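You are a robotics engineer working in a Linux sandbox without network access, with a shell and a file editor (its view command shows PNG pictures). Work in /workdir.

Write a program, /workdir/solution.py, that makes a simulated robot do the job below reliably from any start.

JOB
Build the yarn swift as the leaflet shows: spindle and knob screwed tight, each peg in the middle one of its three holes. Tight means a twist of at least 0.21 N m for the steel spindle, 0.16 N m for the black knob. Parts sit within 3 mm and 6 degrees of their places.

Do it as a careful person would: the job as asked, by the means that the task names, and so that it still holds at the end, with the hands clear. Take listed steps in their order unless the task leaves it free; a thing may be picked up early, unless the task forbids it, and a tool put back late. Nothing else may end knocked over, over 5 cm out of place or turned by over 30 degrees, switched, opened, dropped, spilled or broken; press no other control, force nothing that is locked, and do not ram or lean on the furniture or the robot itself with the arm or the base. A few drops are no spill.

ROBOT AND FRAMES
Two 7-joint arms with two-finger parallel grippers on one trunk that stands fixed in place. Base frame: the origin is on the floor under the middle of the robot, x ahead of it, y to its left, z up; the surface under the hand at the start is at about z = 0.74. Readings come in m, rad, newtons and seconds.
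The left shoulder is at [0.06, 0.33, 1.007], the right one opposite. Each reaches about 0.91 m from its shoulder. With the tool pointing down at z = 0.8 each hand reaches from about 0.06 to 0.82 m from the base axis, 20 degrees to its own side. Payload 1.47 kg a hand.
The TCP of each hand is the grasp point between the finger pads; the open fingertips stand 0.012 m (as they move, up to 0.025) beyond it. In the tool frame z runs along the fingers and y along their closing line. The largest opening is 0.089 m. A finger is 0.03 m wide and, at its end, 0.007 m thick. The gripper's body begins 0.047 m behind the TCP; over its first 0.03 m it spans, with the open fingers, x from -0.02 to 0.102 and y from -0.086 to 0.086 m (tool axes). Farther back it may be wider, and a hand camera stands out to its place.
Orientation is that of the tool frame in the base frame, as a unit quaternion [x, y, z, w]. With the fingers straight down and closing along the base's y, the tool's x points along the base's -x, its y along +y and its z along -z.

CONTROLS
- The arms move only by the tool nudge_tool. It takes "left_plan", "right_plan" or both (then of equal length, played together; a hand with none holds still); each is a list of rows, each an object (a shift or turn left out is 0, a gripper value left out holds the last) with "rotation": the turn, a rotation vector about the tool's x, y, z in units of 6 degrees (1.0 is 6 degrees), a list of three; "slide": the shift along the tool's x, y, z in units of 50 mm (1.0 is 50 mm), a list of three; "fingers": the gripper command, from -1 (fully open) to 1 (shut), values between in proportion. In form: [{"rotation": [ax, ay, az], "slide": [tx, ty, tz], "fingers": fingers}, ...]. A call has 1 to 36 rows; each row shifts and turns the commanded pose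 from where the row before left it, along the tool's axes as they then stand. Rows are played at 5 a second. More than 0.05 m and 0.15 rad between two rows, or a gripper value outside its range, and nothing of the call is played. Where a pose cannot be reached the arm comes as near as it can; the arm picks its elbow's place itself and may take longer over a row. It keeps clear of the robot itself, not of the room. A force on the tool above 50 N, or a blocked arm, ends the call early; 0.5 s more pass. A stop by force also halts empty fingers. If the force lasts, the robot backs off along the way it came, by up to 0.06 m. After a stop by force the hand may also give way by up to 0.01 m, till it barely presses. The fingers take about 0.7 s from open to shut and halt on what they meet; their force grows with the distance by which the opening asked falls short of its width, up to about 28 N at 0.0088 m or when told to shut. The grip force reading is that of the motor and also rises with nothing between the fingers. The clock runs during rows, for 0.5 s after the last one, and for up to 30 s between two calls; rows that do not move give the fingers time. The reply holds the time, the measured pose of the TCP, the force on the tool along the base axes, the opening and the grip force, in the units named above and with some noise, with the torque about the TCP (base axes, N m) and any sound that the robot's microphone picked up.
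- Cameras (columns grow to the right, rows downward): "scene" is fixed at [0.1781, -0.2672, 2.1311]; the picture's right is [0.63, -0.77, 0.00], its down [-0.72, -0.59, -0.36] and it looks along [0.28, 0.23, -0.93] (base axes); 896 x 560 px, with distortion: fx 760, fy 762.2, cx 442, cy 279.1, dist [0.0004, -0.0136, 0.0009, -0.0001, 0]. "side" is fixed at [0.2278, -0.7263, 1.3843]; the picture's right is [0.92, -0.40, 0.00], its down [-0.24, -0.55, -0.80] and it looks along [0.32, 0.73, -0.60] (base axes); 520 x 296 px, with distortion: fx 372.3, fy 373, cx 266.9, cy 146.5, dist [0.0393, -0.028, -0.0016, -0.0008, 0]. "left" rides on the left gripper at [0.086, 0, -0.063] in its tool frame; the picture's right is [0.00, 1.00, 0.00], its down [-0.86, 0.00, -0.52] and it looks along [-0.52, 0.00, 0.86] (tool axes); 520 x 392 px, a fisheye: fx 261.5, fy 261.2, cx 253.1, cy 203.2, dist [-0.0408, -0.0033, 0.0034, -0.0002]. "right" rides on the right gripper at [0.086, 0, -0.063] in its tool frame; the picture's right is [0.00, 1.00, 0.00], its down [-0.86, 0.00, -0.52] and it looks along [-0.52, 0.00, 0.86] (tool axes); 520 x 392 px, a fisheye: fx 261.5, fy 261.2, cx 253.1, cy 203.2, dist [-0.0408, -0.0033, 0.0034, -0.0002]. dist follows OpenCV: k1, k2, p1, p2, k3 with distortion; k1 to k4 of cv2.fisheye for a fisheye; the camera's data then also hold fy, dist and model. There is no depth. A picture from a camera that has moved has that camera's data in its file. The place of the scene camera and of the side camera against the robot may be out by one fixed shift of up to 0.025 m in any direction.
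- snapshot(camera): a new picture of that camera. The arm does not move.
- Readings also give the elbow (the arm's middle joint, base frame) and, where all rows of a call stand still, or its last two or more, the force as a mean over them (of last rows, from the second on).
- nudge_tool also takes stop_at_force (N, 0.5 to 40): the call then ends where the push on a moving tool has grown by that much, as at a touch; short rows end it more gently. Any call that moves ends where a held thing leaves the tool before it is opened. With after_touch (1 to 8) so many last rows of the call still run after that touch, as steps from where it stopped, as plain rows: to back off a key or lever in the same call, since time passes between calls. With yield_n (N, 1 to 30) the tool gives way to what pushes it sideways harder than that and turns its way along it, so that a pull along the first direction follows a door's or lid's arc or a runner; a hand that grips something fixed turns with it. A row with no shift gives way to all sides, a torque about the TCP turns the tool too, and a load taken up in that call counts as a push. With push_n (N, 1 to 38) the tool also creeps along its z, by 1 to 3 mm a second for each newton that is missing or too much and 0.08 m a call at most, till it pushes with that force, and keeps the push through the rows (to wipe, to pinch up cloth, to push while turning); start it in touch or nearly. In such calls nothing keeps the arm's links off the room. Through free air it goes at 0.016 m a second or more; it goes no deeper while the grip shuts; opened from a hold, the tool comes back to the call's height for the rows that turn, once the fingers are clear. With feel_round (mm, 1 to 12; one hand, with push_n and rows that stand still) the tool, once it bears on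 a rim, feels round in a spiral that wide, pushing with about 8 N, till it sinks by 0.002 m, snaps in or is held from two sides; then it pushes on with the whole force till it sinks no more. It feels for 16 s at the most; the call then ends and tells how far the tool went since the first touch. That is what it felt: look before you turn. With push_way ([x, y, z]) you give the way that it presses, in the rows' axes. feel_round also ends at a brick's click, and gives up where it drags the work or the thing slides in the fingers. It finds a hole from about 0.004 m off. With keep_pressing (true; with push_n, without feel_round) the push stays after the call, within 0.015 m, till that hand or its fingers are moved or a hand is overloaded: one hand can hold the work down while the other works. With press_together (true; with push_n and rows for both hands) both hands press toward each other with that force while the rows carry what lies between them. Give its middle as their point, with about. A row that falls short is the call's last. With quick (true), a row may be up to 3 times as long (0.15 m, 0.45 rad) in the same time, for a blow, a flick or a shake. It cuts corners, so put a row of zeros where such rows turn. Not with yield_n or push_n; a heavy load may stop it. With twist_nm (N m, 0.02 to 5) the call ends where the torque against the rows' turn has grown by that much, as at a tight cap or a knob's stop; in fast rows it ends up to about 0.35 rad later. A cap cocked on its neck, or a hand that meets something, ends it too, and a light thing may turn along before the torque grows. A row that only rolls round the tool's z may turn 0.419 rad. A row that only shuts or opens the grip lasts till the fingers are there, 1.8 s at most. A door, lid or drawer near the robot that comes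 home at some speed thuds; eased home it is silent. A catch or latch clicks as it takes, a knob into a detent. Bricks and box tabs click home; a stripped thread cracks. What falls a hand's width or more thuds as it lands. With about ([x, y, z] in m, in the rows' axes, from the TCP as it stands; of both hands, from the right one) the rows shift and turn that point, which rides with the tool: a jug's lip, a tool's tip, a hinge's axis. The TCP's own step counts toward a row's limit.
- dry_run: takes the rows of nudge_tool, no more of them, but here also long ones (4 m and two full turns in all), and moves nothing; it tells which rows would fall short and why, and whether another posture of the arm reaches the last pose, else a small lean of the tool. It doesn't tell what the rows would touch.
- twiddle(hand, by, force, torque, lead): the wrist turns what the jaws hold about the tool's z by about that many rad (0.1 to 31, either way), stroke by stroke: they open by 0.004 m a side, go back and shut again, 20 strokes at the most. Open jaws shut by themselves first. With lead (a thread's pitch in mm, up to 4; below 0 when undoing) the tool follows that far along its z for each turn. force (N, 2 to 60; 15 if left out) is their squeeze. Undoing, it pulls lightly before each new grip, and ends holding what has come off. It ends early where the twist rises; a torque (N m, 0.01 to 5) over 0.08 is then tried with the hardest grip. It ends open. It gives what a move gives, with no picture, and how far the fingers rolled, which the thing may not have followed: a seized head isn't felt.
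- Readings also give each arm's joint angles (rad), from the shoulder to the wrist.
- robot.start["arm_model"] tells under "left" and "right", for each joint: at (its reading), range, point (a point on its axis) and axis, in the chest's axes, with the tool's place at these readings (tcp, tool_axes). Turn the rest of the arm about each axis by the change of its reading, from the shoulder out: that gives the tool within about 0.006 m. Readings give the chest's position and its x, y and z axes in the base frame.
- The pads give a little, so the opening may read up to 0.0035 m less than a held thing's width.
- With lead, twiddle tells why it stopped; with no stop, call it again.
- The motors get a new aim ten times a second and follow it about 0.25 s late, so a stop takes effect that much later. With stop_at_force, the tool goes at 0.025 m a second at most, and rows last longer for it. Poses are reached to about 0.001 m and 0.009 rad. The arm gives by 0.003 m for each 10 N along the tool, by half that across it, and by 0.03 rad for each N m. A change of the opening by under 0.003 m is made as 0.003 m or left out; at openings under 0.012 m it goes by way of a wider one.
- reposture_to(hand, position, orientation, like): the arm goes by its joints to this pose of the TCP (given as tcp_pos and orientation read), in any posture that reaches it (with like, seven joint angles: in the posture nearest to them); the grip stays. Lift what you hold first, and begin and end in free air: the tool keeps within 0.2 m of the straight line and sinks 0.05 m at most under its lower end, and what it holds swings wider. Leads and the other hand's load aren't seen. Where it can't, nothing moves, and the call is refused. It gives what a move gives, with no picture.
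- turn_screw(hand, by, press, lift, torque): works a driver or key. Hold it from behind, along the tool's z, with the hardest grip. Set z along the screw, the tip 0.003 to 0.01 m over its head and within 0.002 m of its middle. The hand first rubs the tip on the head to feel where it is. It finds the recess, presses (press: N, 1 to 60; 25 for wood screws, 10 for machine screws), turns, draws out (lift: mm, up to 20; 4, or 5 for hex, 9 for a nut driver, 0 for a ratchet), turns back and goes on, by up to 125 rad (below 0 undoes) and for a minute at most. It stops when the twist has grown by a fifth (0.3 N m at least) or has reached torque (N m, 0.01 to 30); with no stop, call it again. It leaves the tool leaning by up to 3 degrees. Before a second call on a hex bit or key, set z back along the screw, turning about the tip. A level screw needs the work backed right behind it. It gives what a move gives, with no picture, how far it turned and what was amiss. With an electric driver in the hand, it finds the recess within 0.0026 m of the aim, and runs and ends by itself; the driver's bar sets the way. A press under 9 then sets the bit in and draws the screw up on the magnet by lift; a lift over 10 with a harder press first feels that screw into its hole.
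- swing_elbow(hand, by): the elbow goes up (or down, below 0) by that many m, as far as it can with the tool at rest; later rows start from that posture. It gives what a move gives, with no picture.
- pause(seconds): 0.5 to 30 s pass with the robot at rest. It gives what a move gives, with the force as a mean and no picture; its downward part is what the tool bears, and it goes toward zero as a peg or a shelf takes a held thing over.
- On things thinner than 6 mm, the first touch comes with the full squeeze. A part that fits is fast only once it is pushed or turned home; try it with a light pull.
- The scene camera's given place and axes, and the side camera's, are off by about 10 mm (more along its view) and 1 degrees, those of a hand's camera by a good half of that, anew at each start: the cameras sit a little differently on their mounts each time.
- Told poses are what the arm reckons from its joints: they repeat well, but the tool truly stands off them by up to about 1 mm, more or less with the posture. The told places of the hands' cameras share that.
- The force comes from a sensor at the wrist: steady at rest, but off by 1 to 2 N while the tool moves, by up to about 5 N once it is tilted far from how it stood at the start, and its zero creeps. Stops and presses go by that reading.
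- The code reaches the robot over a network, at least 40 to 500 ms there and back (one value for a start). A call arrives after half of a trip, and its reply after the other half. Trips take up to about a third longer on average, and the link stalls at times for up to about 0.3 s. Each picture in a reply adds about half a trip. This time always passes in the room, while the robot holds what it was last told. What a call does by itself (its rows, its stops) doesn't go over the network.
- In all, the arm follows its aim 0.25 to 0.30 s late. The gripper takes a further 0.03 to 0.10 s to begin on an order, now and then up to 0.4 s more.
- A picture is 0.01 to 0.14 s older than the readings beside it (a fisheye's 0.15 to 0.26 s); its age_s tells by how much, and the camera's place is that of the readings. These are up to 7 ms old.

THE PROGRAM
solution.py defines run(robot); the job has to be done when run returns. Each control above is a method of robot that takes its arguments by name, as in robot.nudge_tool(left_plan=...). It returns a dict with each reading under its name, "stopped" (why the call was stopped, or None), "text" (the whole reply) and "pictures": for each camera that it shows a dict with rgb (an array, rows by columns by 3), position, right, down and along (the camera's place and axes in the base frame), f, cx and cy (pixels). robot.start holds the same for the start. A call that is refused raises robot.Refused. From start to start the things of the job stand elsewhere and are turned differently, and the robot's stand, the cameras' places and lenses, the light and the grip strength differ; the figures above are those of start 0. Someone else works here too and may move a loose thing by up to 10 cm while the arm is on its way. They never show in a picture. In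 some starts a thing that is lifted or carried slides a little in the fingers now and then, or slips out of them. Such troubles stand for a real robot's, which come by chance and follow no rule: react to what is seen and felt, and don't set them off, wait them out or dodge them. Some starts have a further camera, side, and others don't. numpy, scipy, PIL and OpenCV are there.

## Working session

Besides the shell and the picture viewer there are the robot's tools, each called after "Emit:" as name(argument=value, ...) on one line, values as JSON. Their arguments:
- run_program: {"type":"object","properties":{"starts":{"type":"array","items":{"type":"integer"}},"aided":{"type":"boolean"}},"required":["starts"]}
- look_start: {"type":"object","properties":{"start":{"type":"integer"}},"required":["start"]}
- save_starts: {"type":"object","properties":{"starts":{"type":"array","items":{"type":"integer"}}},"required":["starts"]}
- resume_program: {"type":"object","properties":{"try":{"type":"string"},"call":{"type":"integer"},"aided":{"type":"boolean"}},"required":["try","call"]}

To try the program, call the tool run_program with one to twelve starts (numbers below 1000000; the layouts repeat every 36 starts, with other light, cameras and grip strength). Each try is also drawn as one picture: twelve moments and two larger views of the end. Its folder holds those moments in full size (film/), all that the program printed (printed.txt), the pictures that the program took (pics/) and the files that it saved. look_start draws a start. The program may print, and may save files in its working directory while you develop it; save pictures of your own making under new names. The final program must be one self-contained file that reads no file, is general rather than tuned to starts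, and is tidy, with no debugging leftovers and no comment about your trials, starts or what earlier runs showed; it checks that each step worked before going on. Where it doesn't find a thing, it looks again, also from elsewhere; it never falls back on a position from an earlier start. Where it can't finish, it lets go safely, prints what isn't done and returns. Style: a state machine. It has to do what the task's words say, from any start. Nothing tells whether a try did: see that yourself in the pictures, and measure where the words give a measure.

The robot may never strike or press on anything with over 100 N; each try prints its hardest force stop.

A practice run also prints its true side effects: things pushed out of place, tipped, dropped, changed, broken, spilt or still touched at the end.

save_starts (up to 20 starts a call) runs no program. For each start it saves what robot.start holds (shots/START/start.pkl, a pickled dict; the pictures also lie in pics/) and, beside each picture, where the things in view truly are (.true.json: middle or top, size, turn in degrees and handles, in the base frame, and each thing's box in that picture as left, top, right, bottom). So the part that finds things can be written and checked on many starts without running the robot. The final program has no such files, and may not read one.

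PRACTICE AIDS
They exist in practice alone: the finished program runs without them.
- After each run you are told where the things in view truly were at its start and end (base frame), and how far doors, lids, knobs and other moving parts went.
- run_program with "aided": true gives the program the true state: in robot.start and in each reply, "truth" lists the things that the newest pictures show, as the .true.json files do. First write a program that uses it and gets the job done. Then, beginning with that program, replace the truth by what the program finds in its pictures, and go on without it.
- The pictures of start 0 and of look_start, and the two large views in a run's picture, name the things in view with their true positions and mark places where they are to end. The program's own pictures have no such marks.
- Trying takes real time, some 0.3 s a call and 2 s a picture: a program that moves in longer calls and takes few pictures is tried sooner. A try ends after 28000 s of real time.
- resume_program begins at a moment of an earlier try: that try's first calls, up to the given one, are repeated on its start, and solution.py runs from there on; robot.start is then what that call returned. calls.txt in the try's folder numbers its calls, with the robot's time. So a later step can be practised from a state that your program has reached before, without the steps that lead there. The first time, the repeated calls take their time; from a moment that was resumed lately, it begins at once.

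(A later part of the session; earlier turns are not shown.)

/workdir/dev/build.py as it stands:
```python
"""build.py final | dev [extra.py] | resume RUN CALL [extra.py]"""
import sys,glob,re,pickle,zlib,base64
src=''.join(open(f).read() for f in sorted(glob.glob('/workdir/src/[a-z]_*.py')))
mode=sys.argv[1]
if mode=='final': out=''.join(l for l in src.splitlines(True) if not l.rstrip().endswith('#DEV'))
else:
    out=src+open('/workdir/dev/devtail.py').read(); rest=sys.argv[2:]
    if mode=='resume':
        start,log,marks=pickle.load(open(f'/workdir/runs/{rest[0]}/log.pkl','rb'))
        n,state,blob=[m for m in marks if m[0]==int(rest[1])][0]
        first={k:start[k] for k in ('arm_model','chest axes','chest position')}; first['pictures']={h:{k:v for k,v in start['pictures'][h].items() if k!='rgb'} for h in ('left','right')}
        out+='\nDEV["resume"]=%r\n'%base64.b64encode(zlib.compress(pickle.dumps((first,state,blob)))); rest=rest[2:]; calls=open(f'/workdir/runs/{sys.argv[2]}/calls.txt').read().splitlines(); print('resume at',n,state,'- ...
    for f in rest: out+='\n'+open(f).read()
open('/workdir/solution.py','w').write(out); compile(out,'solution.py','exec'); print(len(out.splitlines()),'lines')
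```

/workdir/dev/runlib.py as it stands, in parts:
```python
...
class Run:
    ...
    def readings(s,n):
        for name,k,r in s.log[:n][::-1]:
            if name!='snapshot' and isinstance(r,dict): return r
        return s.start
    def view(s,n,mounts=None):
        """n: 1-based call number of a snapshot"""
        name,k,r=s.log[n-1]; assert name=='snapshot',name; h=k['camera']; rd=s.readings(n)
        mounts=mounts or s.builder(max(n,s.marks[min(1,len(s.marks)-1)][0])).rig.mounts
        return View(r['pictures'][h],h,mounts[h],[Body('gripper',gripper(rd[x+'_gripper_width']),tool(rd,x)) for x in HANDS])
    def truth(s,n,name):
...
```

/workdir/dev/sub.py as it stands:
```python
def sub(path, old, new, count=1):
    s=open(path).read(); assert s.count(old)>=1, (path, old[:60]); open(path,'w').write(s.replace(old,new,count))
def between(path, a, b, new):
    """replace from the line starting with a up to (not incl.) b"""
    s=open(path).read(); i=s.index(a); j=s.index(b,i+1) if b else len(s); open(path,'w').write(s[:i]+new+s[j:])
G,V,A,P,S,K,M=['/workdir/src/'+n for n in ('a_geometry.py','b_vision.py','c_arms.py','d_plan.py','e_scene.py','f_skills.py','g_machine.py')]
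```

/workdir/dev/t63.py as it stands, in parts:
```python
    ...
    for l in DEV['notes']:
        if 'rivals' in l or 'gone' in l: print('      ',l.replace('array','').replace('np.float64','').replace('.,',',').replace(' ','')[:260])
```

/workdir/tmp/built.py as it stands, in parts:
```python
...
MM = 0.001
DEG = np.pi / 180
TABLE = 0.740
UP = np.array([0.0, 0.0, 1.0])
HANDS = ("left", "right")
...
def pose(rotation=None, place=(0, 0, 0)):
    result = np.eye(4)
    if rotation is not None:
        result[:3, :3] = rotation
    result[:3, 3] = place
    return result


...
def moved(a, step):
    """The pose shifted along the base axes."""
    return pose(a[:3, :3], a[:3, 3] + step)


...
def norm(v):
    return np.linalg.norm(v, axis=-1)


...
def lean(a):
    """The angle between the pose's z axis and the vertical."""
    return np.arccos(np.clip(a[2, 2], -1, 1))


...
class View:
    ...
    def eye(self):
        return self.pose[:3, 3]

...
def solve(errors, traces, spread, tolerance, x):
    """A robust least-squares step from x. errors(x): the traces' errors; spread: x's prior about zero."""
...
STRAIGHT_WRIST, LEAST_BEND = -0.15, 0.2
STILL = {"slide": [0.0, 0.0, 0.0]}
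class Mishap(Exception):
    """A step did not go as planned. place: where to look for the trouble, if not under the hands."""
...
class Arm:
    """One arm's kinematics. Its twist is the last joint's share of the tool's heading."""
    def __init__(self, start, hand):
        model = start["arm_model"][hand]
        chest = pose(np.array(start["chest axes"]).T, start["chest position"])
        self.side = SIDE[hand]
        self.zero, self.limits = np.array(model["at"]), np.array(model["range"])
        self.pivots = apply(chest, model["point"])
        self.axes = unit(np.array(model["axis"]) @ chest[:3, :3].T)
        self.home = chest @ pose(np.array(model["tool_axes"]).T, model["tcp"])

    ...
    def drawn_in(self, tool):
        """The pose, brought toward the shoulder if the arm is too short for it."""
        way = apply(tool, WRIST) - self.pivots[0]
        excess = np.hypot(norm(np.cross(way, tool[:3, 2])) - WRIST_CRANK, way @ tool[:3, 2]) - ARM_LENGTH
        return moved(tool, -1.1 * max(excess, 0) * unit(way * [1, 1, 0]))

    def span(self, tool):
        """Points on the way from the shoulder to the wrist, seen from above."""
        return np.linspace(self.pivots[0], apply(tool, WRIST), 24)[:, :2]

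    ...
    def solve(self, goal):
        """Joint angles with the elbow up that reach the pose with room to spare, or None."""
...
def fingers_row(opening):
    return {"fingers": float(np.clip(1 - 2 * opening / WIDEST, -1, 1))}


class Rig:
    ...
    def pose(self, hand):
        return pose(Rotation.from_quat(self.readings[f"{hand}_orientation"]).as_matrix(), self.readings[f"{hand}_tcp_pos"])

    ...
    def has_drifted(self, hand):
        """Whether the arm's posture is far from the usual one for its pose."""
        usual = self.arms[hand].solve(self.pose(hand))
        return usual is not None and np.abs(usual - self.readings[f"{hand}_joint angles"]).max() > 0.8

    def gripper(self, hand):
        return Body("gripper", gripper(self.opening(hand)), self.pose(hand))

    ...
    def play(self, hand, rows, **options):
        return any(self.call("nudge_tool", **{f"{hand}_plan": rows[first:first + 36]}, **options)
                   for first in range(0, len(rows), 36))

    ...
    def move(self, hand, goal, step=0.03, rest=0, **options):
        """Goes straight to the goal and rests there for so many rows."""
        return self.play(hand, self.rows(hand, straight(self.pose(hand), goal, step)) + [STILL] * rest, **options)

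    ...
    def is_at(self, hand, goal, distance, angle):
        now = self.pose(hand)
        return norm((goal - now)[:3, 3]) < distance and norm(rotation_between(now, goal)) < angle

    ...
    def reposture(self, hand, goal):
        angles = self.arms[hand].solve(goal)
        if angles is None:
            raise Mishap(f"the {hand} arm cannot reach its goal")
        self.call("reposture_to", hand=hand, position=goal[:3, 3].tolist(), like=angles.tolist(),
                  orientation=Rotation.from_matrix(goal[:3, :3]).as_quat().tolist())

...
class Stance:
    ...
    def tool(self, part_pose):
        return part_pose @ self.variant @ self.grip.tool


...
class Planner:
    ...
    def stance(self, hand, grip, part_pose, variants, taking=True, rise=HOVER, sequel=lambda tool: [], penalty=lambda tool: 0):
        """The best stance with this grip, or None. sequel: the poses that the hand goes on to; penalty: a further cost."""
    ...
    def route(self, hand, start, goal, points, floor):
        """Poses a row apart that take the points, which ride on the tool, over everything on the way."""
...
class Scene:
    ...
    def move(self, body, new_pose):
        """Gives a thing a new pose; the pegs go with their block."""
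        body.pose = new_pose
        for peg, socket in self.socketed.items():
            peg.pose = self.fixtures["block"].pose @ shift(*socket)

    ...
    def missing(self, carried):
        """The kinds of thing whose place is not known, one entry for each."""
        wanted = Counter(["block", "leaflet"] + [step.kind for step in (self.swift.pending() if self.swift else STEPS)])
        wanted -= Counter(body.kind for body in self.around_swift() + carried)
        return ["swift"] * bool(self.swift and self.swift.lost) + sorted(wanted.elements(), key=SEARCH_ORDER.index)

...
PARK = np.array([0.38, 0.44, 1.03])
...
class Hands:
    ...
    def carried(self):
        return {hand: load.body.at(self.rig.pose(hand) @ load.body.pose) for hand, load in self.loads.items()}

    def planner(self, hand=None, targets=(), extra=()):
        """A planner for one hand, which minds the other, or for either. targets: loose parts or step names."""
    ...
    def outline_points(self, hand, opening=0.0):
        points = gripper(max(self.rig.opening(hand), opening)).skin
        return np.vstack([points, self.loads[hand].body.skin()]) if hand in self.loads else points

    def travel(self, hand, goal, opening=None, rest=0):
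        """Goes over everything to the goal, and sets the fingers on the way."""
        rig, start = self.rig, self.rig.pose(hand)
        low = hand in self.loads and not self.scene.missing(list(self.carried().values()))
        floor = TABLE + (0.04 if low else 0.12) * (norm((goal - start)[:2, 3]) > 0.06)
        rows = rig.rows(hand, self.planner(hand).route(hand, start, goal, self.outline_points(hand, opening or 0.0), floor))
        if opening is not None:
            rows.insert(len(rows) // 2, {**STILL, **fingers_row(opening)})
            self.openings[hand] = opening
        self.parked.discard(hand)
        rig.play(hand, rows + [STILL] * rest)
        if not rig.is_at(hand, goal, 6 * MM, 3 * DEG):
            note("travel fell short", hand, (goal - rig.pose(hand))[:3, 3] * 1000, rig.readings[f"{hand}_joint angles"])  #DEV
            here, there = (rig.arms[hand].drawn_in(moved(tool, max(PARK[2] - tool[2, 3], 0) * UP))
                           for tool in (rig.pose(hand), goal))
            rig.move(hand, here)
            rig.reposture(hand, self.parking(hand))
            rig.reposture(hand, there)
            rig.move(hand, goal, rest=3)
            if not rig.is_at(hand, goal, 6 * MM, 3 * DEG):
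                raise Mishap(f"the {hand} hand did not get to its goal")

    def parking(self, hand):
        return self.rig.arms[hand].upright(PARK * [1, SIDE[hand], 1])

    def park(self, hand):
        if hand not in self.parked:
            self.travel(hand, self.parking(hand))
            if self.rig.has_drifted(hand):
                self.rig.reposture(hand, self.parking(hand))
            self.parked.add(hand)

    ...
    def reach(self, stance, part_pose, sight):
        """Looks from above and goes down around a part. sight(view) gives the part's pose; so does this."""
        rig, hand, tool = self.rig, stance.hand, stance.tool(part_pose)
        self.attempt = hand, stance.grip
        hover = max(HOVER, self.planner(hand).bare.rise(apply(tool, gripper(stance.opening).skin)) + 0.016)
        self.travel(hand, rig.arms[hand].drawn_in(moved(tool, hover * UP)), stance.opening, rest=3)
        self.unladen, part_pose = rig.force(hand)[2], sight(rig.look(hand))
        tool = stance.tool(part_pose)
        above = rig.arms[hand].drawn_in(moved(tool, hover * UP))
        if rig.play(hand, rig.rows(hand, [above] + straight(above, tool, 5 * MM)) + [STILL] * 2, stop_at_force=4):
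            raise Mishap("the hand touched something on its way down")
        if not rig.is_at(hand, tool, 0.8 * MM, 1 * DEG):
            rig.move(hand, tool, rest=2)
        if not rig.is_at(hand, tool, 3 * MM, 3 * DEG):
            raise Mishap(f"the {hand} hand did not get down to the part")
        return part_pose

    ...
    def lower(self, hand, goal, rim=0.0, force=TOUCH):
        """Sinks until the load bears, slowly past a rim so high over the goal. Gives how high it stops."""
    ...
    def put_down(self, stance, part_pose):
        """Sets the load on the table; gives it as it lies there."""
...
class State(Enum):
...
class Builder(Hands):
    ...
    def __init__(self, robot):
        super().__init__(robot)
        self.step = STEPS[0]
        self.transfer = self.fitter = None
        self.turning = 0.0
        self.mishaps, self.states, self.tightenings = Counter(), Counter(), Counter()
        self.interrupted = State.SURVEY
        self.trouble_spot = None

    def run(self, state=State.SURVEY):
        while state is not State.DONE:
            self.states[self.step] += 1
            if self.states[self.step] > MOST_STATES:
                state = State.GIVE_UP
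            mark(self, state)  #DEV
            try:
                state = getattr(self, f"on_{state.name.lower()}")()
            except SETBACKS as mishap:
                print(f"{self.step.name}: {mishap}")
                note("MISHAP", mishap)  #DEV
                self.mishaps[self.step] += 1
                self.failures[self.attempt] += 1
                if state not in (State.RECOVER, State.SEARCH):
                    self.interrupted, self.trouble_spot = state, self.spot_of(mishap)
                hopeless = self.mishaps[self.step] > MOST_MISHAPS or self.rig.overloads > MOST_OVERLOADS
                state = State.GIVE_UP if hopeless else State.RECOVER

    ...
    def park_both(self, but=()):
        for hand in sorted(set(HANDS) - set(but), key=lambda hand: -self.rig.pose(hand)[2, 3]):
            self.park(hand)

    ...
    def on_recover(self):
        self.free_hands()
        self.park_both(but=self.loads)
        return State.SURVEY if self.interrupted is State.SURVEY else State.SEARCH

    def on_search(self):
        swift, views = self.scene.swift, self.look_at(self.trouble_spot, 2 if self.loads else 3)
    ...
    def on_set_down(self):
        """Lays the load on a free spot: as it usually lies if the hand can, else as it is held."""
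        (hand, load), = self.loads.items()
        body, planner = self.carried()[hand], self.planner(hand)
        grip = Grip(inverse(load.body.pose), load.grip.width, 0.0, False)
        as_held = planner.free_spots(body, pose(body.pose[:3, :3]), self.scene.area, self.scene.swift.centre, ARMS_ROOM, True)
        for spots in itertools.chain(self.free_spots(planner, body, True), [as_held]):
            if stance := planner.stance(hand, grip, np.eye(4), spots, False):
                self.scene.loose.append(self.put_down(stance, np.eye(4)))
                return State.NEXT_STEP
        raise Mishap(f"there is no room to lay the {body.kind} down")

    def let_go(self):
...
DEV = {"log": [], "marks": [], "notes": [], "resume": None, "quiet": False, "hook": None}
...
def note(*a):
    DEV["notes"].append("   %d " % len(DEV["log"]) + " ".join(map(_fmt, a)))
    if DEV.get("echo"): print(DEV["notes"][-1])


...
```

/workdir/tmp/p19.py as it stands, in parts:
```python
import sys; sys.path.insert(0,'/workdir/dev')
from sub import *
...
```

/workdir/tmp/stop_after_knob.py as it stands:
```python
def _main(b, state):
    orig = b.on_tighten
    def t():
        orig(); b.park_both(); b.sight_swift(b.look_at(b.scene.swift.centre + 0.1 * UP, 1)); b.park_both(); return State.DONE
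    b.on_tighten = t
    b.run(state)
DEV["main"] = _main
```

```bash
cd /workdir && cat > tmp/fb.py <<'E'
import glob,re
for d in sorted(glob.glob('runs/0[3-6]*')):
    try: L=[l.split() for l in open(d+'/calls.txt')]
    except: continue
    names=[l[3] if len(l)>3 else '' for l in L]
    hits=[i+1 for i in range(3,len(names)-2) if names[i]=='reposture_to' and names[i+1]=='reposture_to' and names[i-1]=='nudge_tool' and names[i+2]=='nudge_tool']
    single=[i+1 for i in range(32,len(names)-2) if names[i]=='reposture_to' and names[i+1]!='pause' and names[i-1]=='nudge_tool']
    if hits: print(d,hits,len(single))
E
python3 tmp/fb.py
cat > tmp/fl.py <<'E'
import sys,glob; sys.path.insert(0,'/workdir/dev')
from runlib import *
tot=0
for d in sorted(glob.glob('runs/0[3-6]*/log.pkl')):
    try: start,log,marks=pickle.load(open(d,'rb'))
    except Exception as e: continue
    if 'arm_model' not in start: continue
    arms={h:Arm(start,h) for h in HANDS}; out=[]
    for i,(name,k,r) in enumerate(log):
        if name!='nudge_tool' or not isinstance(r,dict): continue
        for h in HANDS:
            if h+'_plan' not in k: continue
            q=np.array(r[h+'_joint angles']); tot+=1
            if q[5]>STRAIGHT_WRIST: continue
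            T=tool(r,h); u=arms[h].solve(T)
            out.append((i+1,h[0],round(q[4],1),round(q[5],1),None if u is None else (round(u[4],1),round(u[5],1)),int(180-np.degrees(lean(T))),int(r[h+'_gripper_width']*1000)))
    if out: print(d[5:-8],len(out),str(out[:8]).replace('np.float64','').replace(' ','')[:520])
print(tot)
E
python3 tmp/fl.py
```

```text
runs/044_start103 [169] 2
runs/046_start118 [287] 2
runs/046_start122 [276] 3
runs/049_start129 [205] 1
030_start1 7 [(185,'l',(-0.6),(-0.5),((2.2),(0.3)),45,29),(195,'l',(-0.6),(-0.5),((2.2),(0.3)),45,29),(197,'l',(-3.0),(-0.7),((0.0),(0.5)),4,29),(199,'l',(-3.0),(-0.7),((0.1),(0.5)),3,29),(200,'l',(-2.8),(-0.6),((0.1),(0.3)),4,29),(201,'l',(-2.8),(-0.7),((0.0),(0.6)),4,51),(203,'l',(-2.8),(-1.4),((-0.0),(1.3)),0,51)]
030_start16 2 [(96,'l',(-0.1),(-0.4),((2.2),(0.3)),44,29),(103,'l',(-0.3),(-0.3),((1.1),(-0.3)),44,45)]
030_start17 1 [(144,'r',(2.6),(-1.4),((0.0),(1.3)),0,51)]
030_start2 1 [(151,'l',(-2.6),(-0.2),((0.8),(-0.2)),40,51)]
030_start20 13 [(211,'r',(0.1),(-0.9),((0.0),(-0.8)),53,26),(213,'r',(0.1),(-0.9),((0.0),(-0.9)),53,26),(214,'r',(0.1),(-0.9),((0.0),(-0.9)),53,26),(215,'r',(0.2),(-0.8),((0.1),(-0.8)),53,49),(216,'r',(0.1),(-0.5),((-0.1),(-0.5)),41,57),(218,'r',(0.1),(-0.6),((-0.1),(-0.6)),41,57),(219,'r',(0.1),(-0.6),((-0.2),(-0.6)),41,57),(220,'r',(0.1),(-0.6),((-0.2),(-0.6)),41,26)]
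030_start5 5 [(130,'l',(-0.3),(-0.2),((0.2),(-0.2)),40,59),(131,'l',(-0.3),(-0.2),((0.2),(-0.2)),39,59),(132,'l',(-0.3),(-0.2),((0.2),(-0.2)),39,29),(135,'l',(-0.4),(-0.2),((0.2),(-0.2)),39,59),(136,'l',(-0.4),(-0.2),((0.2),(-0.2)),39,29)]
030_start8 13 [(97,'l',(2.4),(-1.5),((0.0),(1.3)),0,23),(133,'r',(0.7),(-0.8),((0.2),(-0.6)),39,28),(137,'r',(0.7),(-0.8),((0.2),(-0.6)),40,29),(141,'r',(0.7),(-0.8),((0.2),(-0.6)),40,28),(145,'r',(0.7),(-0.8),((0.2),(-0.6)),40,28),(149,'r',(0.7),(-0.8),((0.2),(-0.7)),40,28),(153,'r',(0.7),(-0.8),((0.2),(-0.6)),40,28),(157,'r',(0.7),(-0.8),((0.2),(-0.7)),40,28)]
031_start18 4 [(267,'r',(-0.1),(-0.7),((0.1),(-0.7)),49,68),(269,'r',(-0.1),(-1.1),((0.0),(-1.1)),50,68),(270,'r',(-0.1),(-1.1),((0.0),(-1.1)),50,38),(284,'r',(-0.2),(-0.9),((0.1),(-0.9)),50,68)]
031_start20 10 [(122,'l',(-2.5),(-0.4),((1.3),(0.2)),39,28),(126,'l',(-2.4),(-0.4),((1.3),(0.2)),39,28),(214,'r',(0.6),(-0.6),((0.2),(-0.5)),47,29),(216,'r',(0.6),(-0.6),((0.2),(-0.5)),47,29),(217,'r',(0.5),(-0.7),((0.1),(-0.6)),47,29),(218,'r',(0.6),(-0.5),((0.2),(-0.5)),47,52),(262,'l',(0.7),(-0.4),((2.0),(0.4)),49,60),(264,'l',(0.4),(-0.6),((2.3),(0.5)),49,60)]
031_start26 3 [(129,'l',(-2.6),(-0.5),((1.1),(0.2)),39,28),(135,'l',(-2.1),(-0.2),((0.3),(-0.2)),39,51),(137,'l',(-2.6),(-1.4),((0.0),(1.3)),0,51)]
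031_start27 6 [(144,'l',(-0.6),(-0.3),((0.1),(-0.3)),40,51),(145,'l',(-0.6),(-0.3),((0.1),(-0.3)),39,51),(146,'l',(-0.6),(-0.3),((0.1),(-0.3)),39,29),(149,'l',(-0.7),(-0.3),((0.1),(-0.3)),39,51),(150,'l',(-0.7),(-0.3),((0.1),(-0.3)),39,29),(151,'l',(-0.8),(-0.3),((0.2),(-0.3)),39,28)]
031_start28 6 [(74,'r',(0.6),(-0.3),((0.7),(-0.3)),49,31),(77,'r',(0.5),(-0.5),((2.3),(0.1)),49,31),(78,'r',(0.5),(-0.5),((2.3),(0.1)),49,31),(79,'r',(0.5),(-0.5),((2.3),(0.1)),49,31),(80,'r',(0.5),(-0.5),((2.3),(0.1)),49,31),(81,'r',(0.5),(-0.5),((2.3),(0.1)),49,7)]
031_start30 5 [(124,'l',(1.3),(-0.4),((1.8),(0.0)),40,68),(125,'l',(1.3),(-0.4),((1.8),(0.0)),41,38),(162,'r',(2.6),(-1.4),((0.0),(1.3)),0,52),(164,'l',(1.7),(-0.5),((1.5),(0.3)),41,68),(165,'l',(2.5),(-1.5),((0.0),(1.3)),0,68)]
031_start32 6 [(114,'l',(-0.6),(-0.3),((-0.1),(-0.3)),39,59),(115,'l',(-0.6),(-0.3),((-0.1),(-0.3)),39,28),(116,'l',(-1.0),(-0.2),((0.3),(-0.2)),39,28),(118,'l',(-0.6),(-0.3),((-0.1),(-0.3)),40,60),(119,'l',(-0.6),(-0.3),((-0.1),(-0.3)),40,28),(120,'l',(-0.7),(-0.3),((-0.0),(-0.3)),40,28)]
033_start28 6 [(76,'r',(0.7),(-0.3),((0.7),(-0.3)),48,31),(79,'r',(0.5),(-0.4),((2.3),(0.1)),48,31),(80,'r',(0.5),(-0.4),((2.3),(0.1)),48,31),(81,'r',(0.5),(-0.4),((2.3),(0.1)),48,31),(82,'r',(0.5),(-0.4),((2.3),(0.1)),48,31),(83,'r',(0.5),(-0.4),((2.3),(0.1)),49,7)]
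033_start35 1 [(139,'r',(0.3),(-0.2),((1.8),(0.4)),40,28)]
033_start43 13 [(108,'l',(-0.5),(-0.3),((0.0),(-0.3)),40,59),(109,'l',(-0.5),(-0.3),((0.1),(-0.3)),39,59),(110,'l',(-0.5),(-0.3),((0.1),(-0.3)),39,28),(111,'l',(-0.7),(-0.3),((0.3),(-0.3)),39,28),(113,'l',(-0.5),(-0.3),((0.1),(-0.3)),39,59),(114,'l',(-0.5),(-0.3),((0.1),(-0.3)),39,29),(117,'l',(-0.6),(-0.3),((0.1),(-0.3)),40,59),(118,'l',(-0.6),(-0.3),((0.1),(-0.3)),40,29)]
033_start47 11 [(167,'l',(0.7),(-0.4),((0.3),(-0.4)),39,51),(168,'l',(0.7),(-0.4),((0.3),(-0.4)),40,51),(169,'l',(0.7),(-0.4),((0.3),(-0.4)),40,28),(170,'l',(0.5),(-0.3),((0.7),(-0.3)),40,28),(172,'l',(0.7),(-0.4),((0.3),(-0.4)),40,51),(173,'l',(0.7),(-0.4),((0.3),(-0.4)),40,29),(174,'l',(0.4),(-0.3),((0.8),(-0.3)),40,28),(300,'l',(0.4),(-0.6),((-0.5),(-0.7)),49,60)]
033_start48 5 [(257,'l',(0.1),(-0.7),((-0.4),(-0.7)),50,68),(259,'l',(0.2),(-1.0),((-0.1),(-1.0)),49,68),(260,'l',(0.2),(-1.0),((-0.1),(-1.0)),50,68),(261,'l',(0.2),(-1.0),((-0.1),(-1.0)),50,38),(275,'l',(0.3),(-0.8),((-0.3),(-0.8)),50,68)]
033_start67 5 [(79,'r',(0.9),(-0.2),((1.6),(0.0)),44,31),(80,'r',(0.9),(-0.2),((1.7),(0.1)),44,31),(81,'r',(0.9),(-0.2),((1.6),(0.1)),44,31),(82,'r',(0.9),(-0.2),((1.6),(0.0)),44,31),(83,'r',(0.9),(-0.2),((1.6),(0.0)),44,8)]
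033_start69 35 [(128,'l',(1.4),(-0.3),((1.7),(0.3)),41,67),(129,'l',(1.4),(-0.3),((1.8),(0.3)),41,67),(130,'l',(1.4),(-0.3),((1.8),(0.3)),41,38),(489,'l',(2.1),(-1.6),((0.0),(1.0)),0,13),(491,'l',(2.1),(-1.6),((0.0),(1.0)),0,13),(492,'l',(2.1),(-1.5),((0.0),(0.9)),0,13),(493,'l',(2.1),(-1.5),((0.0),(0.9)),0,13),(494,'l',(2.1),(-1.6),((0.0),(1.0)),0,13)]
036_start74 33 [(199,'l',(-2.6),(-0.4),((1.3),(0.3)),40,28),(202,'l',(-2.5),(-0.4),((1.3),(0.3)),39,28),(205,'l',(-2.5),(-0.4),((1.3),(0.3)),40,28),(208,'l',(-2.5),(-0.4),((1.3),(0.3)),40,28),(211,'l',(-2.5),(-0.4),((1.3),(0.3)),40,28),(214,'l',(-2.5),(-0.4),((1.3),(0.3)),39,28),(217,'l',(-2.5),(-0.4),((1.3),(0.3)),39,28),(220,'l',(-2.5),(-0.4),((1.3),(0.3)),40,28)]
036_start77 23 [(93,'l',(-0.0),(-0.5),((2.2),(0.3)),45,29),(102,'l',(-0.1),(-0.3),((1.1),(-0.4)),45,45),(140,'r',(0.4),(-0.4),((2.3),(0.2)),40,28),(143,'r',(0.4),(-0.4),((2.3),(0.2)),40,28),(146,'r',(0.4),(-0.4),((2.3),(0.1)),39,28),(149,'r',(0.4),(-0.4),((2.3),(0.1)),40,28),(152,'r',(0.3),(-0.4),((2.3),(0.1)),40,28),(155,'r',(0.3),(-0.4),((2.3),(0.2)),40,28)]
036_start78 11 [(84,'l',(0.4),(-0.5),((2.2),(0.3)),44,29),(93,'l',(-1.3),(-0.6),((1.1),(-0.4)),45,45),(96,'l',(-2.8),(-1.3),((-0.0),(1.3)),0,45),(127,'l',(0.0),(-0.3),((0.1),(-0.3)),40,51),(128,'l',(0.1),(-0.3),((0.1),(-0.3)),39,51),(129,'l',(0.0),(-0.3),((0.1),(-0.3)),39,28),(131,'l',(0.0),(-0.3),((0.1),(-0.3)),39,52),(132,'l',(0.0),(-0.3),((0.1),(-0.3)),39,28)]
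036_start80 8 [(99,'l',(2.4),(-1.5),((-0.0),(1.3)),0,23),(127,'l',(0.1),(-0.4),((0.1),(-0.4)),40,51),(128,'l',(0.1),(-0.4),((0.0),(-0.4)),39,51),(129,'l',(0.1),(-0.4),((0.0),(-0.4)),39,29),(131,'l',(0.0),(-0.4),((0.1),(-0.4)),39,52),(132,'l',(0.0),(-0.4),((0.1),(-0.4)),40,29),(133,'l',(-0.4),(-0.3),((0.5),(-0.4)),39,29),(134,'l',(-0.4),(-0.2),((0.9),(-0.2)),39,51)]
036_start81 6 [(150,'r',(2.5),(-1.5),((-0.0),(1.3)),0,59),(273,'r',(0.5),(-0.8),((-0.5),(-0.7)),49,60),(275,'r',(0.2),(-1.1),((-0.2),(-1.1)),49,60),(276,'r',(0.2),(-1.1),((-0.2),(-1.1)),49,60),(277,'r',(0.2),(-1.1),((-0.2),(-1.1)),49,38),(292,'r',(0.4),(-0.9),((-0.4),(-0.9)),49,60)]
036_start82 12 [(114,'l',(0.6),(-0.3),((0.2),(-0.3)),40,51),(115,'l',(0.6),(-0.3),((0.2),(-0.3)),40,29),(117,'l',(0.6),(-0.3),((0.3),(-0.3)),40,51),(118,'l',(0.6),(-0.3),((0.3),(-0.3)),40,29),(120,'l',(0.6),(-0.3),((0.2),(-0.3)),40,51),(121,'l',(0.6),(-0.3),((0.2),(-0.3)),40,29),(123,'l',(0.6),(-0.3),((0.3),(-0.3)),40,51),(124,'l',(0.6),(-0.3),((0.3),(-0.3)),40,29)]
036_start85 4 [(128,'l',(-2.5),(-0.5),((1.1),(0.2)),39,28),(131,'l',(-2.5),(-0.5),((1.1),(0.2)),39,28),(132,'l',(-2.5),(-0.6),((1.1),(0.4)),39,51),(134,'l',(-3.1),(-1.3),((0.0),(1.3)),0,51)]
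036_start86 5 [(255,'r',(0.3),(-0.7),((-0.6),(-0.8)),50,59),(257,'r',(0.1),(-1.1),((-0.2),(-1.1)),50,59),(258,'r',(0.1),(-1.1),((-0.3),(-1.1)),49,59),(259,'r',(0.1),(-1.1),((-0.3),(-1.1)),49,38),(272,'r',(0.3),(-0.9),((-0.5),(-1.0)),50,60)]
036_start87 18 [(116,'l',(-0.1),(-0.2),((-1.0),(-0.1)),39,59),(118,'l',(-0.1),(-0.4),((-0.3),(-0.4)),39,59),(119,'l',(-0.1),(-0.4),((-0.3),(-0.4)),40,59),(120,'l',(-0.1),(-0.4),((-0.3),(-0.4)),40,29),(121,'l',(-1.5),(-0.9),((1.4),(0.2)),40,28),(122,'l',(-0.4),(-0.5),((-0.3),(-0.4)),40,59),(123,'l',(-0.4),(-0.5),((-0.3),(-0.4)),40,29),(124,'l',(-1.5),(-0.9),((1.4),(0.2)),40,29)]
036_start88 5 [(62,'l',(0.1),(-0.5),((2.2),(0.3)),44,29),(71,'l',(-0.0),(-0.3),((1.1),(-0.4)),44,45),(109,'l',(-2.7),(-0.4),((1.2),(0.3)),39,28),(113,'l',(-2.1),(-0.2),((0.4),(-0.2)),39,59),(115,'l',(-3.0),(-1.3),((0.0),(1.3)),0,59)]
042_start29 5 [(27,'r',(-2.9),(-1.3),((-0.0),(1.3)),0,60),(70,'r',(0.4),(-0.7),((0.5),(-0.7)),50,54),(72,'r',(0.2),(-1.1),((0.2),(-1.1)),50,54),(73,'r',(0.2),(-1.1),((0.2),(-1.1)),50,38),(106,'r',(0.3),(-0.9),((0.4),(-0.9)),50,54)]
043_start100 18 [(91,'r',(0.6),(-0.3),((0.6),(-0.3)),49,31),(94,'r',(0.5),(-0.4),((2.3),(0.1)),48,31),(95,'r',(0.5),(-0.4),((2.3),(0.1)),48,31),(96,'r',(0.5),(-0.4),((2.3),(0.1)),48,31),(97,'r',(0.5),(-0.4),((2.3),(0.1)),48,31),(98,'r',(0.5),(-0.4),((2.3),(0.1)),48,8),(132,'l',(0.3),(-0.4),((0.2),(-0.4)),40,51),(133,'l',(0.3),(-0.4),((0.2),(-0.4)),39,51)]
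043_start89 1 [(146,'r',(2.6),(-1.4),((0.0),(1.3)),0,52)]
043_start90 6 [(117,'l',(-0.4),(-0.3),((0.0),(-0.3)),39,59),(118,'l',(-0.4),(-0.3),((0.0),(-0.3)),39,59),(119,'l',(-0.4),(-0.3),((0.0),(-0.3)),39,28),(120,'l',(-0.9),(-0.2),((0.6),(-0.2)),39,28),(121,'l',(-0.4),(-0.3),((-0.0),(-0.3)),39,59),(122,'l',(-0.4),(-0.3),((-0.0),(-0.3)),39,28)]
043_start92 9 [(127,'l',(-2.6),(-0.5),((1.3),(0.3)),40,28),(130,'l',(-2.6),(-0.5),((1.3),(0.3)),40,28),(133,'l',(-2.6),(-0.5),((1.3),(0.3)),40,28),(134,'l',(-2.6),(-0.6),((1.2),(0.4)),40,51),(136,'l',(-3.1),(-1.3),((0.0),(1.3)),0,51),(246,'r',(0.4),(-0.6),((0.2),(-0.5)),48,28),(248,'r',(0.4),(-0.6),((0.2),(-0.5)),48,28),(249,'r',(0.3),(-0.6),((0.1),(-0.6)),47,28)]
043_start93 10 [(112,'l',(-0.2),(-0.2),((-0.1),(-0.2)),40,59),(114,'l',(-0.1),(-0.4),((-0.1),(-0.4)),40,59),(115,'l',(-0.2),(-0.4),((-0.1),(-0.4)),40,59),(116,'l',(-0.2),(-0.4),((-0.1),(-0.4)),40,28),(117,'l',(-1.0),(-0.3),((0.8),(-0.3)),39,28),(118,'l',(-0.2),(-0.4),((-0.1),(-0.4)),40,59),(119,'l',(-0.2),(-0.4),((-0.1),(-0.4)),39,28),(120,'l',(-0.3),(-0.4),((0.1),(-0.4)),39,28)]
043_start95 1 [(117,'l',(-2.3),(-0.2),((0.5),(-0.2)),39,28)]
043_start96 9 [(102,'l',(-0.6),(-0.4),((-0.2),(-0.4)),39,59),(103,'l',(-0.6),(-0.4),((-0.2),(-0.4)),39,60),(104,'l',(-0.6),(-0.4),((-0.2),(-0.4)),39,28),(105,'l',(-1.7),(-0.9),((1.2),(0.3)),39,28),(106,'l',(-0.6),(-0.4),((-0.2),(-0.4)),39,60),(107,'l',(-0.6),(-0.4),((-0.2),(-0.4)),40,28),(108,'l',(-1.2),(-0.5),((0.5),(-0.3)),39,28),(109,'l',(-1.7),(-0.4),((0.8),(-0.1)),39,60)]
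043_start97 1 [(128,'r',(2.6),(-1.4),((0.0),(1.3)),0,51)]
043_start98 7 [(139,'l',(0.2),(-0.3),((0.2),(-0.3)),40,51),(140,'l',(0.2),(-0.4),((0.2),(-0.4)),40,51),(141,'l',(0.2),(-0.4),((0.2),(-0.4)),40,28),(143,'l',(0.1),(-0.3),((0.2),(-0.3)),39,52),(144,'l',(0.1),(-0.3),((0.2),(-0.3)),39,29),(145,'l',(-0.0),(-0.3),((0.3),(-0.3)),39,28),(146,'l',(-0.0),(-0.2),((0.5),(-0.2)),40,51)]
045_start106 19 [(136,'l',(-2.6),(-0.4),((1.3),(0.3)),39,28),(140,'l',(-2.6),(-0.5),((1.3),(0.3)),39,28),(144,'l',(-2.6),(-0.4),((1.3),(0.3)),40,28),(148,'l',(-2.5),(-0.5),((1.3),(0.3)),39,28),(152,'l',(-2.5),(-0.5),((1.3),(0.3)),40,28),(156,'l',(-2.4),(-0.5),((1.3),(0.3)),39,28),(160,'l',(-2.4),(-0.5),((1.3),(0.3)),39,28),(164,'l',(-2.3),(-0.5),((1.3),(0.3)),39,28)]
060_start129 7 [(121,'l',(0.8),(-0.4),((0.2),(-0.4)),39,51),(122,'l',(0.8),(-0.4),((0.2),(-0.4)),39,28),(123,'l',(0.4),(-0.2),((1.1),(-0.1)),39,28),(125,'l',(0.7),(-0.4),((0.2),(-0.4)),40,52),(126,'l',(0.7),(-0.4),((0.2),(-0.4)),40,28),(127,'l',(0.7),(-0.4),((0.3),(-0.4)),40,28),(129,'l',(0.8),(-0.2),((0.4),(-0.2)),40,51)]
060_start134 14 [(142,'l',(-0.2),(-0.4),((0.0),(-0.4)),39,51),(143,'l',(-0.2),(-0.4),((0.0),(-0.4)),39,28),(144,'l',(-0.4),(-0.3),((0.3),(-0.3)),39,28),(146,'l',(-0.2),(-0.4),((0.0),(-0.3)),39,52),(147,'l',(-0.2),(-0.4),((0.0),(-0.3)),39,28),(150,'l',(-0.3),(-0.4),((0.0),(-0.4)),40,51),(151,'l',(-0.3),(-0.4),((0.0),(-0.4)),40,28),(154,'l',(-0.5),(-0.4),((0.1),(-0.3)),39,51)]
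060_start135 6 [(187,'l',(0.4),(-0.3),((0.3),(-0.3)),40,51),(188,'l',(0.4),(-0.3),((0.3),(-0.3)),40,29),(191,'l',(0.4),(-0.3),((0.3),(-0.3)),40,51),(192,'l',(0.4),(-0.3),((0.2),(-0.3)),40,29),(193,'l',(0.4),(-0.3),((0.3),(-0.3)),39,28),(195,'l',(0.4),(-0.2),((0.4),(-0.1)),39,51)]
066_start156 65 [(210,'r',(1.7),(-1.0),((-1.3),(0.7)),48,29),(212,'r',(1.7),(-1.0),((-1.3),(0.7)),47,29),(213,'r',(1.6),(-1.0),((-1.6),(0.8)),47,29),(214,'r',(1.8),(-1.0),((-1.2),(0.7)),47,51),(215,'r',(2.6),(-0.8),((0.0),(0.6)),0,59),(217,'r',(2.3),(-0.7),((-0.0),(0.4)),0,59),(218,'r',(2.3),(-0.7),((0.0),(0.4)),0,59),(219,'r',(2.3),(-0.7),((0.0),(0.4)),0,30)]
23207
```

```bash
cd /workdir && cat > tmp/p20.py <<'E'
import sys; sys.path.insert(0,'/workdir/dev')
from sub import *
sub(A,'''    def gripper(self, hand):
''','''    def has_flipped(self, hand):
        """Whether the wrist is bent the other way than is usual for its pose."""
        usual = self.arms[hand].solve(self.pose(hand))
        return usual is not None and usual[5] - self.readings[f"{hand}_joint angles"][5] > 0.9

    def gripper(self, hand):
''')
sub(A,'''    def span(self, tool):
''','''    def aloft(self, tool, height):
        """The pose, raised to that height if it is lower."""
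        return self.drawn_in(moved(tool, max(height - tool[2, 3], 0) * UP))

    def span(self, tool):
''')
s=open(K).read()
a=s.index('    def travel(self'); b=s.index('    def parking(self')
s=s[:a]+'''    def follow_route(self, hand, goal, opening=None, rest=0):
        """Goes over everything toward the goal, and sets the fingers on the way. True if it gets there."""
        rig, start = self.rig, self.rig.pose(hand)
        low = hand in self.loads and not self.scene.missing(list(self.carried().values()))
        floor = TABLE + (0.04 if low else 0.12) * (norm((goal - start)[:2, 3]) > 0.06)
        rows = rig.rows(hand, self.planner(hand).route(hand, start, goal, self.outline_points(hand, opening or 0.0), floor))
        if opening is not None:
            rows.insert(len(rows) // 2, {**STILL, **fingers_row(opening)})
            self.openings[hand] = opening
        self.parked.discard(hand)
        rig.play(hand, rows + [STILL] * rest)
        return rig.is_at(hand, goal, 6 * MM, 3 * DEG)

    def travel(self, hand, goal, opening=None, rest=0):
        """Takes the hand to the goal. An arm that falls short takes a new posture at its parking place, where it has room."""
        rig, arm = self.rig, self.rig.arms[hand]
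        if self.follow_route(hand, goal, opening, rest):
            return
        note("travel fell short", hand, (goal - rig.pose(hand))[:3, 3] * 1000, rig.readings[f"{hand}_joint angles"])  #DEV
        self.follow_route(hand, self.parking(hand))
        rig.move(hand, arm.aloft(rig.pose(hand), PARK[2]))
        rig.reposture(hand, self.parking(hand))
        rig.reposture(hand, arm.aloft(goal, PARK[2]))
        if not self.follow_route(hand, goal, opening, rest=3):
            raise Mishap(f"the {hand} hand did not get to its goal")

'''+s[b:]
open(K,'w').write(s)
sub(K,'''        self.travel(hand, rig.arms[hand].drawn_in(moved(tool, hover * UP)), stance.opening, rest=3)
''','''        above = rig.arms[hand].drawn_in(moved(tool, hover * UP))
        self.travel(hand, above, stance.opening, rest=3)
        if rig.has_flipped(hand):
            note("flipped", rig.readings[f"{hand}_joint angles"])  #DEV
            self.park(hand)
            self.travel(hand, above, stance.opening, rest=3)
''')
E
cp -r src tmp/src_v4; python3 tmp/p20.py && python3 dev/build.py resume 066_start156 220 tmp/stop_after_knob.py
```

```text
resume at 220 MOUNT -> call 207
2776 lines
```

```bash
cd /workdir && sed -n '200,224p' runs/066_start156/calls.txt
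```

```text
200 470.4 s nudge_tool
201 472.9 s nudge_tool
202 473.1 s snapshot
203 491.7 s nudge_tool
204 491.9 s snapshot
205 500.1 s nudge_tool
206 504.4 s nudge_tool
207 505.8 s nudge_tool
208 507.2 s nudge_tool
209 508.7 s nudge_tool
210 513.7 s nudge_tool
211 513.9 s snapshot
212 515.0 s nudge_tool
213 518.7 s nudge_tool
214 521.2 s nudge_tool
215 526.0 s nudge_tool
216 526.2 s snapshot
217 530.1 s nudge_tool
218 531.5 s nudge_tool
219 532.8 s nudge_tool
220 534.4 s nudge_tool
221 536.6 s nudge_tool
222 537.6 s nudge_tool
223 538.8 s nudge_tool
224 542.7 s nudge_tool
```

Emit:
resume_program(try="066_start156", call=220, aided=true)

```text
start 156: the program ran to its end; ended at 697 s after 97 calls; force stops 0; side effects: none; picture: runs/067_start156/film.png
truly, at the start (base frame, m): beech foot middle [0.588, 0.072, 0.753], turned 74.0 degrees; walnut foot middle [0.622, -0.183, 0.753], turned 167.0 degrees; beech arm middle [0.489, 0.268, 0.749], turned -84.0 degrees; walnut arm middle [0.377, 0.095, 0.749], turned 79.0 degrees; wooden spacer middle [0.612, -0.288, 0.753], turned 122.0 degrees; brass bearing ring middle [0.674, -0.025, 0.744], turned -128.0 degrees; brass bearing ring middle [0.732, -0.308, 0.744], turned -172.0 degrees; wooden peg middle [0.603, 0.321, 0.798], turned 75.0 degrees; wooden peg middle [0.59, 0.272, 0.798], turned 75.0 degrees; wooden peg middle [0.651, 0.308, 0.798], turned 75.0 degrees; wooden peg middle [0.638, 0.259, 0.798], turned 75.0 degrees; steel spindle middle [0.725, 0.238, 0.799], turned 92.0 degrees; black knob middle [0.871, -0.21, 0.75], turned 19.0 degrees; peg block middle [0.645, 0.284, 0.753], turned -105.0 degrees
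truly, at the end (base frame, m): beech foot middle [0.52, -0.032, 0.753], turned -60.0 degrees; walnut foot middle [0.52, -0.032, 0.753], turned -149.0 degrees; beech arm middle [0.521, -0.031, 0.825], turned -15.0 degrees; walnut arm middle [0.521, -0.031, 0.825], turned 75.0 degrees; wooden spacer middle [0.52, -0.032, 0.795], turned 151.0 degrees; brass bearing ring middle [0.52, -0.031, 0.812], turned -173.0 degrees; brass bearing ring middle [0.52, -0.031, 0.838], turned 157.0 degrees; wooden peg middle [0.603, 0.321, 0.798], turned 75.0 degrees; wooden peg middle [0.59, 0.272, 0.798], turned 75.0 degrees; wooden peg middle [0.651, 0.308, 0.798], turned 75.0 degrees; wooden peg middle [0.638, 0.259, 0.798], turned 75.0 degrees; steel spindle middle [0.52, -0.032, 0.799], turned 1.0 degrees; black knob middle [0.353, -0.216, 0.75], turned -40.0 degrees; starched round mat middle [0.625, 0.62, 0.788], turned -79.0 degrees; drying stand middle [0.625, 0.62, 0.763], turned 90.0 degrees; peg block middle [0.645, 0.284, 0.753], turned -105.0 degrees
knob: reposture_to was refused: it found no way there; nothing moved
knob: reposture_to was refused: it found no way there; nothing moved
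knob: reposture_to was refused: it found no way there; nothing moved
knob: reposture_to was refused: it found no way there; nothing moved
knob: reposture_to was refused: it found no way there; nothing moved
knob: reposture_to was refused: it found no way there; nothing moved
knob: reposture_to was refused: it found no way there; nothing moved
knob: reposture_to was refused: it found no way there; nothing moved
knob: reposture_to was refused: it found no way there; nothing moved
knob: reposture_to was refused: it found no way there; nothing moved
knob: reposture_to was refused: it found no way there; nothing moved
knob: reposture_to was refused: it found no way there; nothing moved
knob: reposture_to was refused: it found no way there; nothing moved
Not done: knob not fitted; peg 1 not fitted; peg 2 not fitted; peg 3 not fitted; peg 4 not fitted
calls 97 real 265
```

```bash
cd /workdir && head -24 runs/067_start156/notes.txt | cut -c1-230; python3 - <<'E'
import sys; sys.path.insert(0,'/workdir/dev')
from runlib import *
R=Run('067_start156')
for i,(n,k,r) in enumerate(R.log):
    if i<12 or i>85:
        if isinstance(r,dict) and n!='snapshot': print(i+1,n,np.round(r['right_tcp_pos'],3),r['right_joint angles'], len(k.get('right_plan',[])))
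        else: print(i+1,n,r if isinstance(r,str) else '')
print(R.start['arm_model']['right']['range'])
E
```

```text
1 t=536 MOUNT knob
   2 !! right hand out of reach, approached as far as the arm can: row 7 (row 7: joint 6, 7 at its end (1 is at the shoulder); short by 0.009 m and 0.052 rad)
   2 travel fell short right [104.0 114.9 41.2] [-0.454, 1.391, 1.745, 1.993, 1.806, -1.655, -3.063]
   5 REFUSED reposture_to it found no way there; nothing moved
   5 MISHAP reposture_to was refused: it found no way there; nothing moved
5 t=543 RECOVER knob
6 t=544 SEARCH knob
   9 !! right hand out of reach, approached as far as the arm can: row 15 (row 15: joint 6, 7 at its end (1 is at the shoulder); short by 0.004 m and 0.105 rad)
   9 travel fell short right [1.1 4.5 -1.7] [-1.058, 1.08, 1.658, 2.059, 2.028, -1.656, -3.058]
   10 !! right hand out of reach, approached as far as the arm can: row 1 (row 1: joint 6, 7 at its end (1 is at the shoulder); short by 0.006 m and 0.0 rad)
   11 !! right hand out of reach, approached as far as the arm can: row 1 (row 1: joint 6, 7 at its end (1 is at the shoulder); short by 0.021 m and 0.0 rad)
   12 REFUSED reposture_to it found no way there; nothing moved
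   12 MISHAP reposture_to was refused: it found no way there; nothing moved
12 t=552 RECOVER knob
13 t=554 SEARCH knob
   16 !! right hand out of reach, approached as far as the arm can: row 15 (row 15: joint 6, 7 at its end (1 is at the shoulder); short by 0.004 m and 0.105 rad)
   16 travel fell short right [1.3 4.4 -1.4] [-1.056, 1.079, 1.655, 2.059, 2.03, -1.655, -3.058]
   17 !! right hand out of reach, approached as far as the arm can: row 1 (row 1: joint 6, 7 at its end (1 is at the shoulder); short by 0.006 m and 0.0 rad)
   18 !! right hand out of reach, approached as far as the arm can: row 1 (row 1: joint 6, 7 at its end (1 is at the shoulder); short by 0.021 m and 0.0 rad)
   19 REFUSED reposture_to it found no way there; nothing moved
   19 MISHAP reposture_to was refused: it found no way there; nothing moved
19 t=564 RECOVER knob
20 t=565 SEARCH knob
   23 !! right hand out of reach, approached as far as the arm can: row 15 (row 15: joint 6, 7 at its end (1 is at the shoulder); short by 0.004 m and 0.105 rad)
1 pause [ 0.355 -0.216  0.801] [-0.623, 0.546, 1.255, 2.325, 2.367, -0.787, -2.745] 0
2 nudge_tool [ 0.417 -0.146  0.868] [-0.454, 1.391, 1.745, 1.993, 1.806, -1.655, -3.063] 19
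3 nudge_tool [ 0.379 -0.442  1.029] [-1.553, 0.738, 1.869, 1.895, 2.443, -1.515, -2.36] 16
4 nudge_tool [ 0.379 -0.441  1.029] [-1.55, 0.735, 1.868, 1.897, 2.44, -1.515, -2.356] 1
5 reposture_to it found no way there; nothing moved
6 nudge_tool [ 0.379 -0.441  1.029] [-1.55, 0.735, 1.868, 1.897, 2.44, -1.515, -2.356] 1
7 nudge_tool [ 0.401 -0.46   0.92 ] [-1.445, 0.719, 1.548, 2.002, 2.377, -1.237, -2.037] 8
8 snapshot 
9 nudge_tool [ 0.409 -0.392  0.91 ] [-1.058, 1.08, 1.658, 2.059, 2.028, -1.656, -3.058] 19
10 nudge_tool [ 0.407 -0.391  0.913] [-1.063, 1.075, 1.667, 2.061, 2.037, -1.66, -3.058] 12
11 nudge_tool [ 0.406 -0.389  0.923] [-1.07, 1.044, 1.679, 2.058, 2.061, -1.653, -3.065] 4
12 reposture_to it found no way there; nothing moved
87 nudge_tool [ 0.408 -0.39   0.913] [-1.059, 1.075, 1.669, 2.065, 2.033, -1.662, -3.061] 12
88 nudge_tool [ 0.407 -0.389  0.921] [-1.066, 1.045, 1.677, 2.061, 2.058, -1.653, -3.063] 4
89 reposture_to it found no way there; nothing moved
90 nudge_tool [ 0.407 -0.389  0.921] [-1.066, 1.047, 1.677, 2.061, 2.056, -1.653, -3.063] 1
91 nudge_tool [ 0.354 -0.215  0.816] [-0.77, 0.972, 1.573, 2.384, 2.009, -1.154, -2.403] 10
92 snapshot 
93 nudge_tool [ 0.354 -0.216  0.811] [-0.773, 0.977, 1.564, 2.391, 1.997, -1.141, -2.41] 1
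94 nudge_tool [ 0.354 -0.215  0.771] [-0.702, 0.988, 1.433, 2.412, 1.899, -1.066, -2.339] 16
95 nudge_tool [ 0.354 -0.216  0.83 ] [-0.787, 0.958, 1.609, 2.367, 2.049, -1.176, -2.431] 8
96 nudge_tool [ 0.381 -0.44   1.03 ] [-1.525, 0.737, 1.85, 1.876, 2.443, -1.527, -2.36] 11
97 reposture_to [ 0.38 -0.44  1.03] [-0.349, -0.48, 0.016, 2.316, 0.005, 1.306, -0.003] 0
[[-3.05433, 3.05433], [-2.02458, 2.05949], [-3.05433, 3.05433], [-0.05236, 3.15905], [-3.05433, 3.05433], [-1.65806, 3.10669], [-3.05433, 3.05433]]
```

```bash
cd /workdir && cat > tmp/p21.py <<'E'
import sys; sys.path.insert(0,'/workdir/dev')
from sub import *
sub(M,'''        self.interrupted = State.SURVEY
        self.trouble_spot = None
''','''        self.interrupted, self.search_failed = State.SURVEY, False
        self.trouble_spot = None
''')
sub(M,'''                self.failures[self.attempt] += 1
''','''                self.failures[self.attempt] += 1
                self.search_failed = state is State.SEARCH
''')
sub(M,'''        self.park_both(but=self.loads)
        return State.SURVEY if''','''        self.park_both(but=self.loads)
        if self.loads and self.search_failed:
            return State.SET_DOWN
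        return State.SURVEY if''')
sub(M,'''                self.scene.loose.append(self.put_down(stance, np.eye(4)))
                return State.NEXT_STEP
''','''                self.scene.loose.append(self.put_down(stance, np.eye(4)))
                self.park(hand)
                return State.NEXT_STEP
''')
E
python3 tmp/p21.py && python3 dev/build.py resume 066_start156 220 tmp/stop_after_knob.py
```

```text
resume at 220 MOUNT -> call 207
2780 lines
```

Emit:
resume_program(try="066_start156", call=220, aided=true)

```text
start 156: the program ran to its end; ended at 778 s after 96 calls; force stops 0; side effects: none; picture: runs/068_start156/film.png
truly, at the start (base frame, m): beech foot middle [0.588, 0.072, 0.753], turned 74.0 degrees; walnut foot middle [0.622, -0.183, 0.753], turned 167.0 degrees; beech arm middle [0.489, 0.268, 0.749], turned -84.0 degrees; walnut arm middle [0.377, 0.095, 0.749], turned 79.0 degrees; wooden spacer middle [0.612, -0.288, 0.753], turned 122.0 degrees; brass bearing ring middle [0.674, -0.025, 0.744], turned -128.0 degrees; brass bearing ring middle [0.732, -0.308, 0.744], turned -172.0 degrees; wooden peg middle [0.603, 0.321, 0.798], turned 75.0 degrees; wooden peg middle [0.59, 0.272, 0.798], turned 75.0 degrees; wooden peg middle [0.651, 0.308, 0.798], turned 75.0 degrees; wooden peg middle [0.638, 0.259, 0.798], turned 75.0 degrees; steel spindle middle [0.725, 0.238, 0.799], turned 92.0 degrees; black knob middle [0.871, -0.21, 0.75], turned 19.0 degrees; peg block middle [0.645, 0.284, 0.753], turned -105.0 degrees
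truly, at the end (base frame, m): beech foot middle [0.52, -0.031, 0.753], turned -64.0 degrees; walnut foot middle [0.52, -0.031, 0.753], turned -153.0 degrees; beech arm middle [0.521, -0.032, 0.825], turned -37.0 degrees; walnut arm middle [0.521, -0.032, 0.825], turned 54.0 degrees; wooden spacer middle [0.52, -0.031, 0.795], turned 106.0 degrees; brass bearing ring middle [0.52, -0.032, 0.838], turned 137.0 degrees; wooden peg middle [0.603, 0.321, 0.798], turned 75.0 degrees; wooden peg middle [0.59, 0.272, 0.798], turned 75.0 degrees; wooden peg middle [0.651, 0.308, 0.798], turned 75.0 degrees; wooden peg middle [0.638, 0.259, 0.798], turned 75.0 degrees; steel spindle middle [0.52, -0.031, 0.799], turned -46.0 degrees; black knob middle [0.52, -0.031, 0.853], turned 18.0 degrees; starched round mat middle [0.625, 0.62, 0.788], turned -79.0 degrees; drying stand middle [0.625, 0.62, 0.763], turned 90.0 degrees; peg block middle [0.645, 0.284, 0.753], turned -105.0 degrees
knob: reposture_to was refused: it found no way there; nothing moved
knob: reposture_to was refused: it found no way there; nothing moved
knob: turned home with 0.29 N m
calls 96 real 484
```

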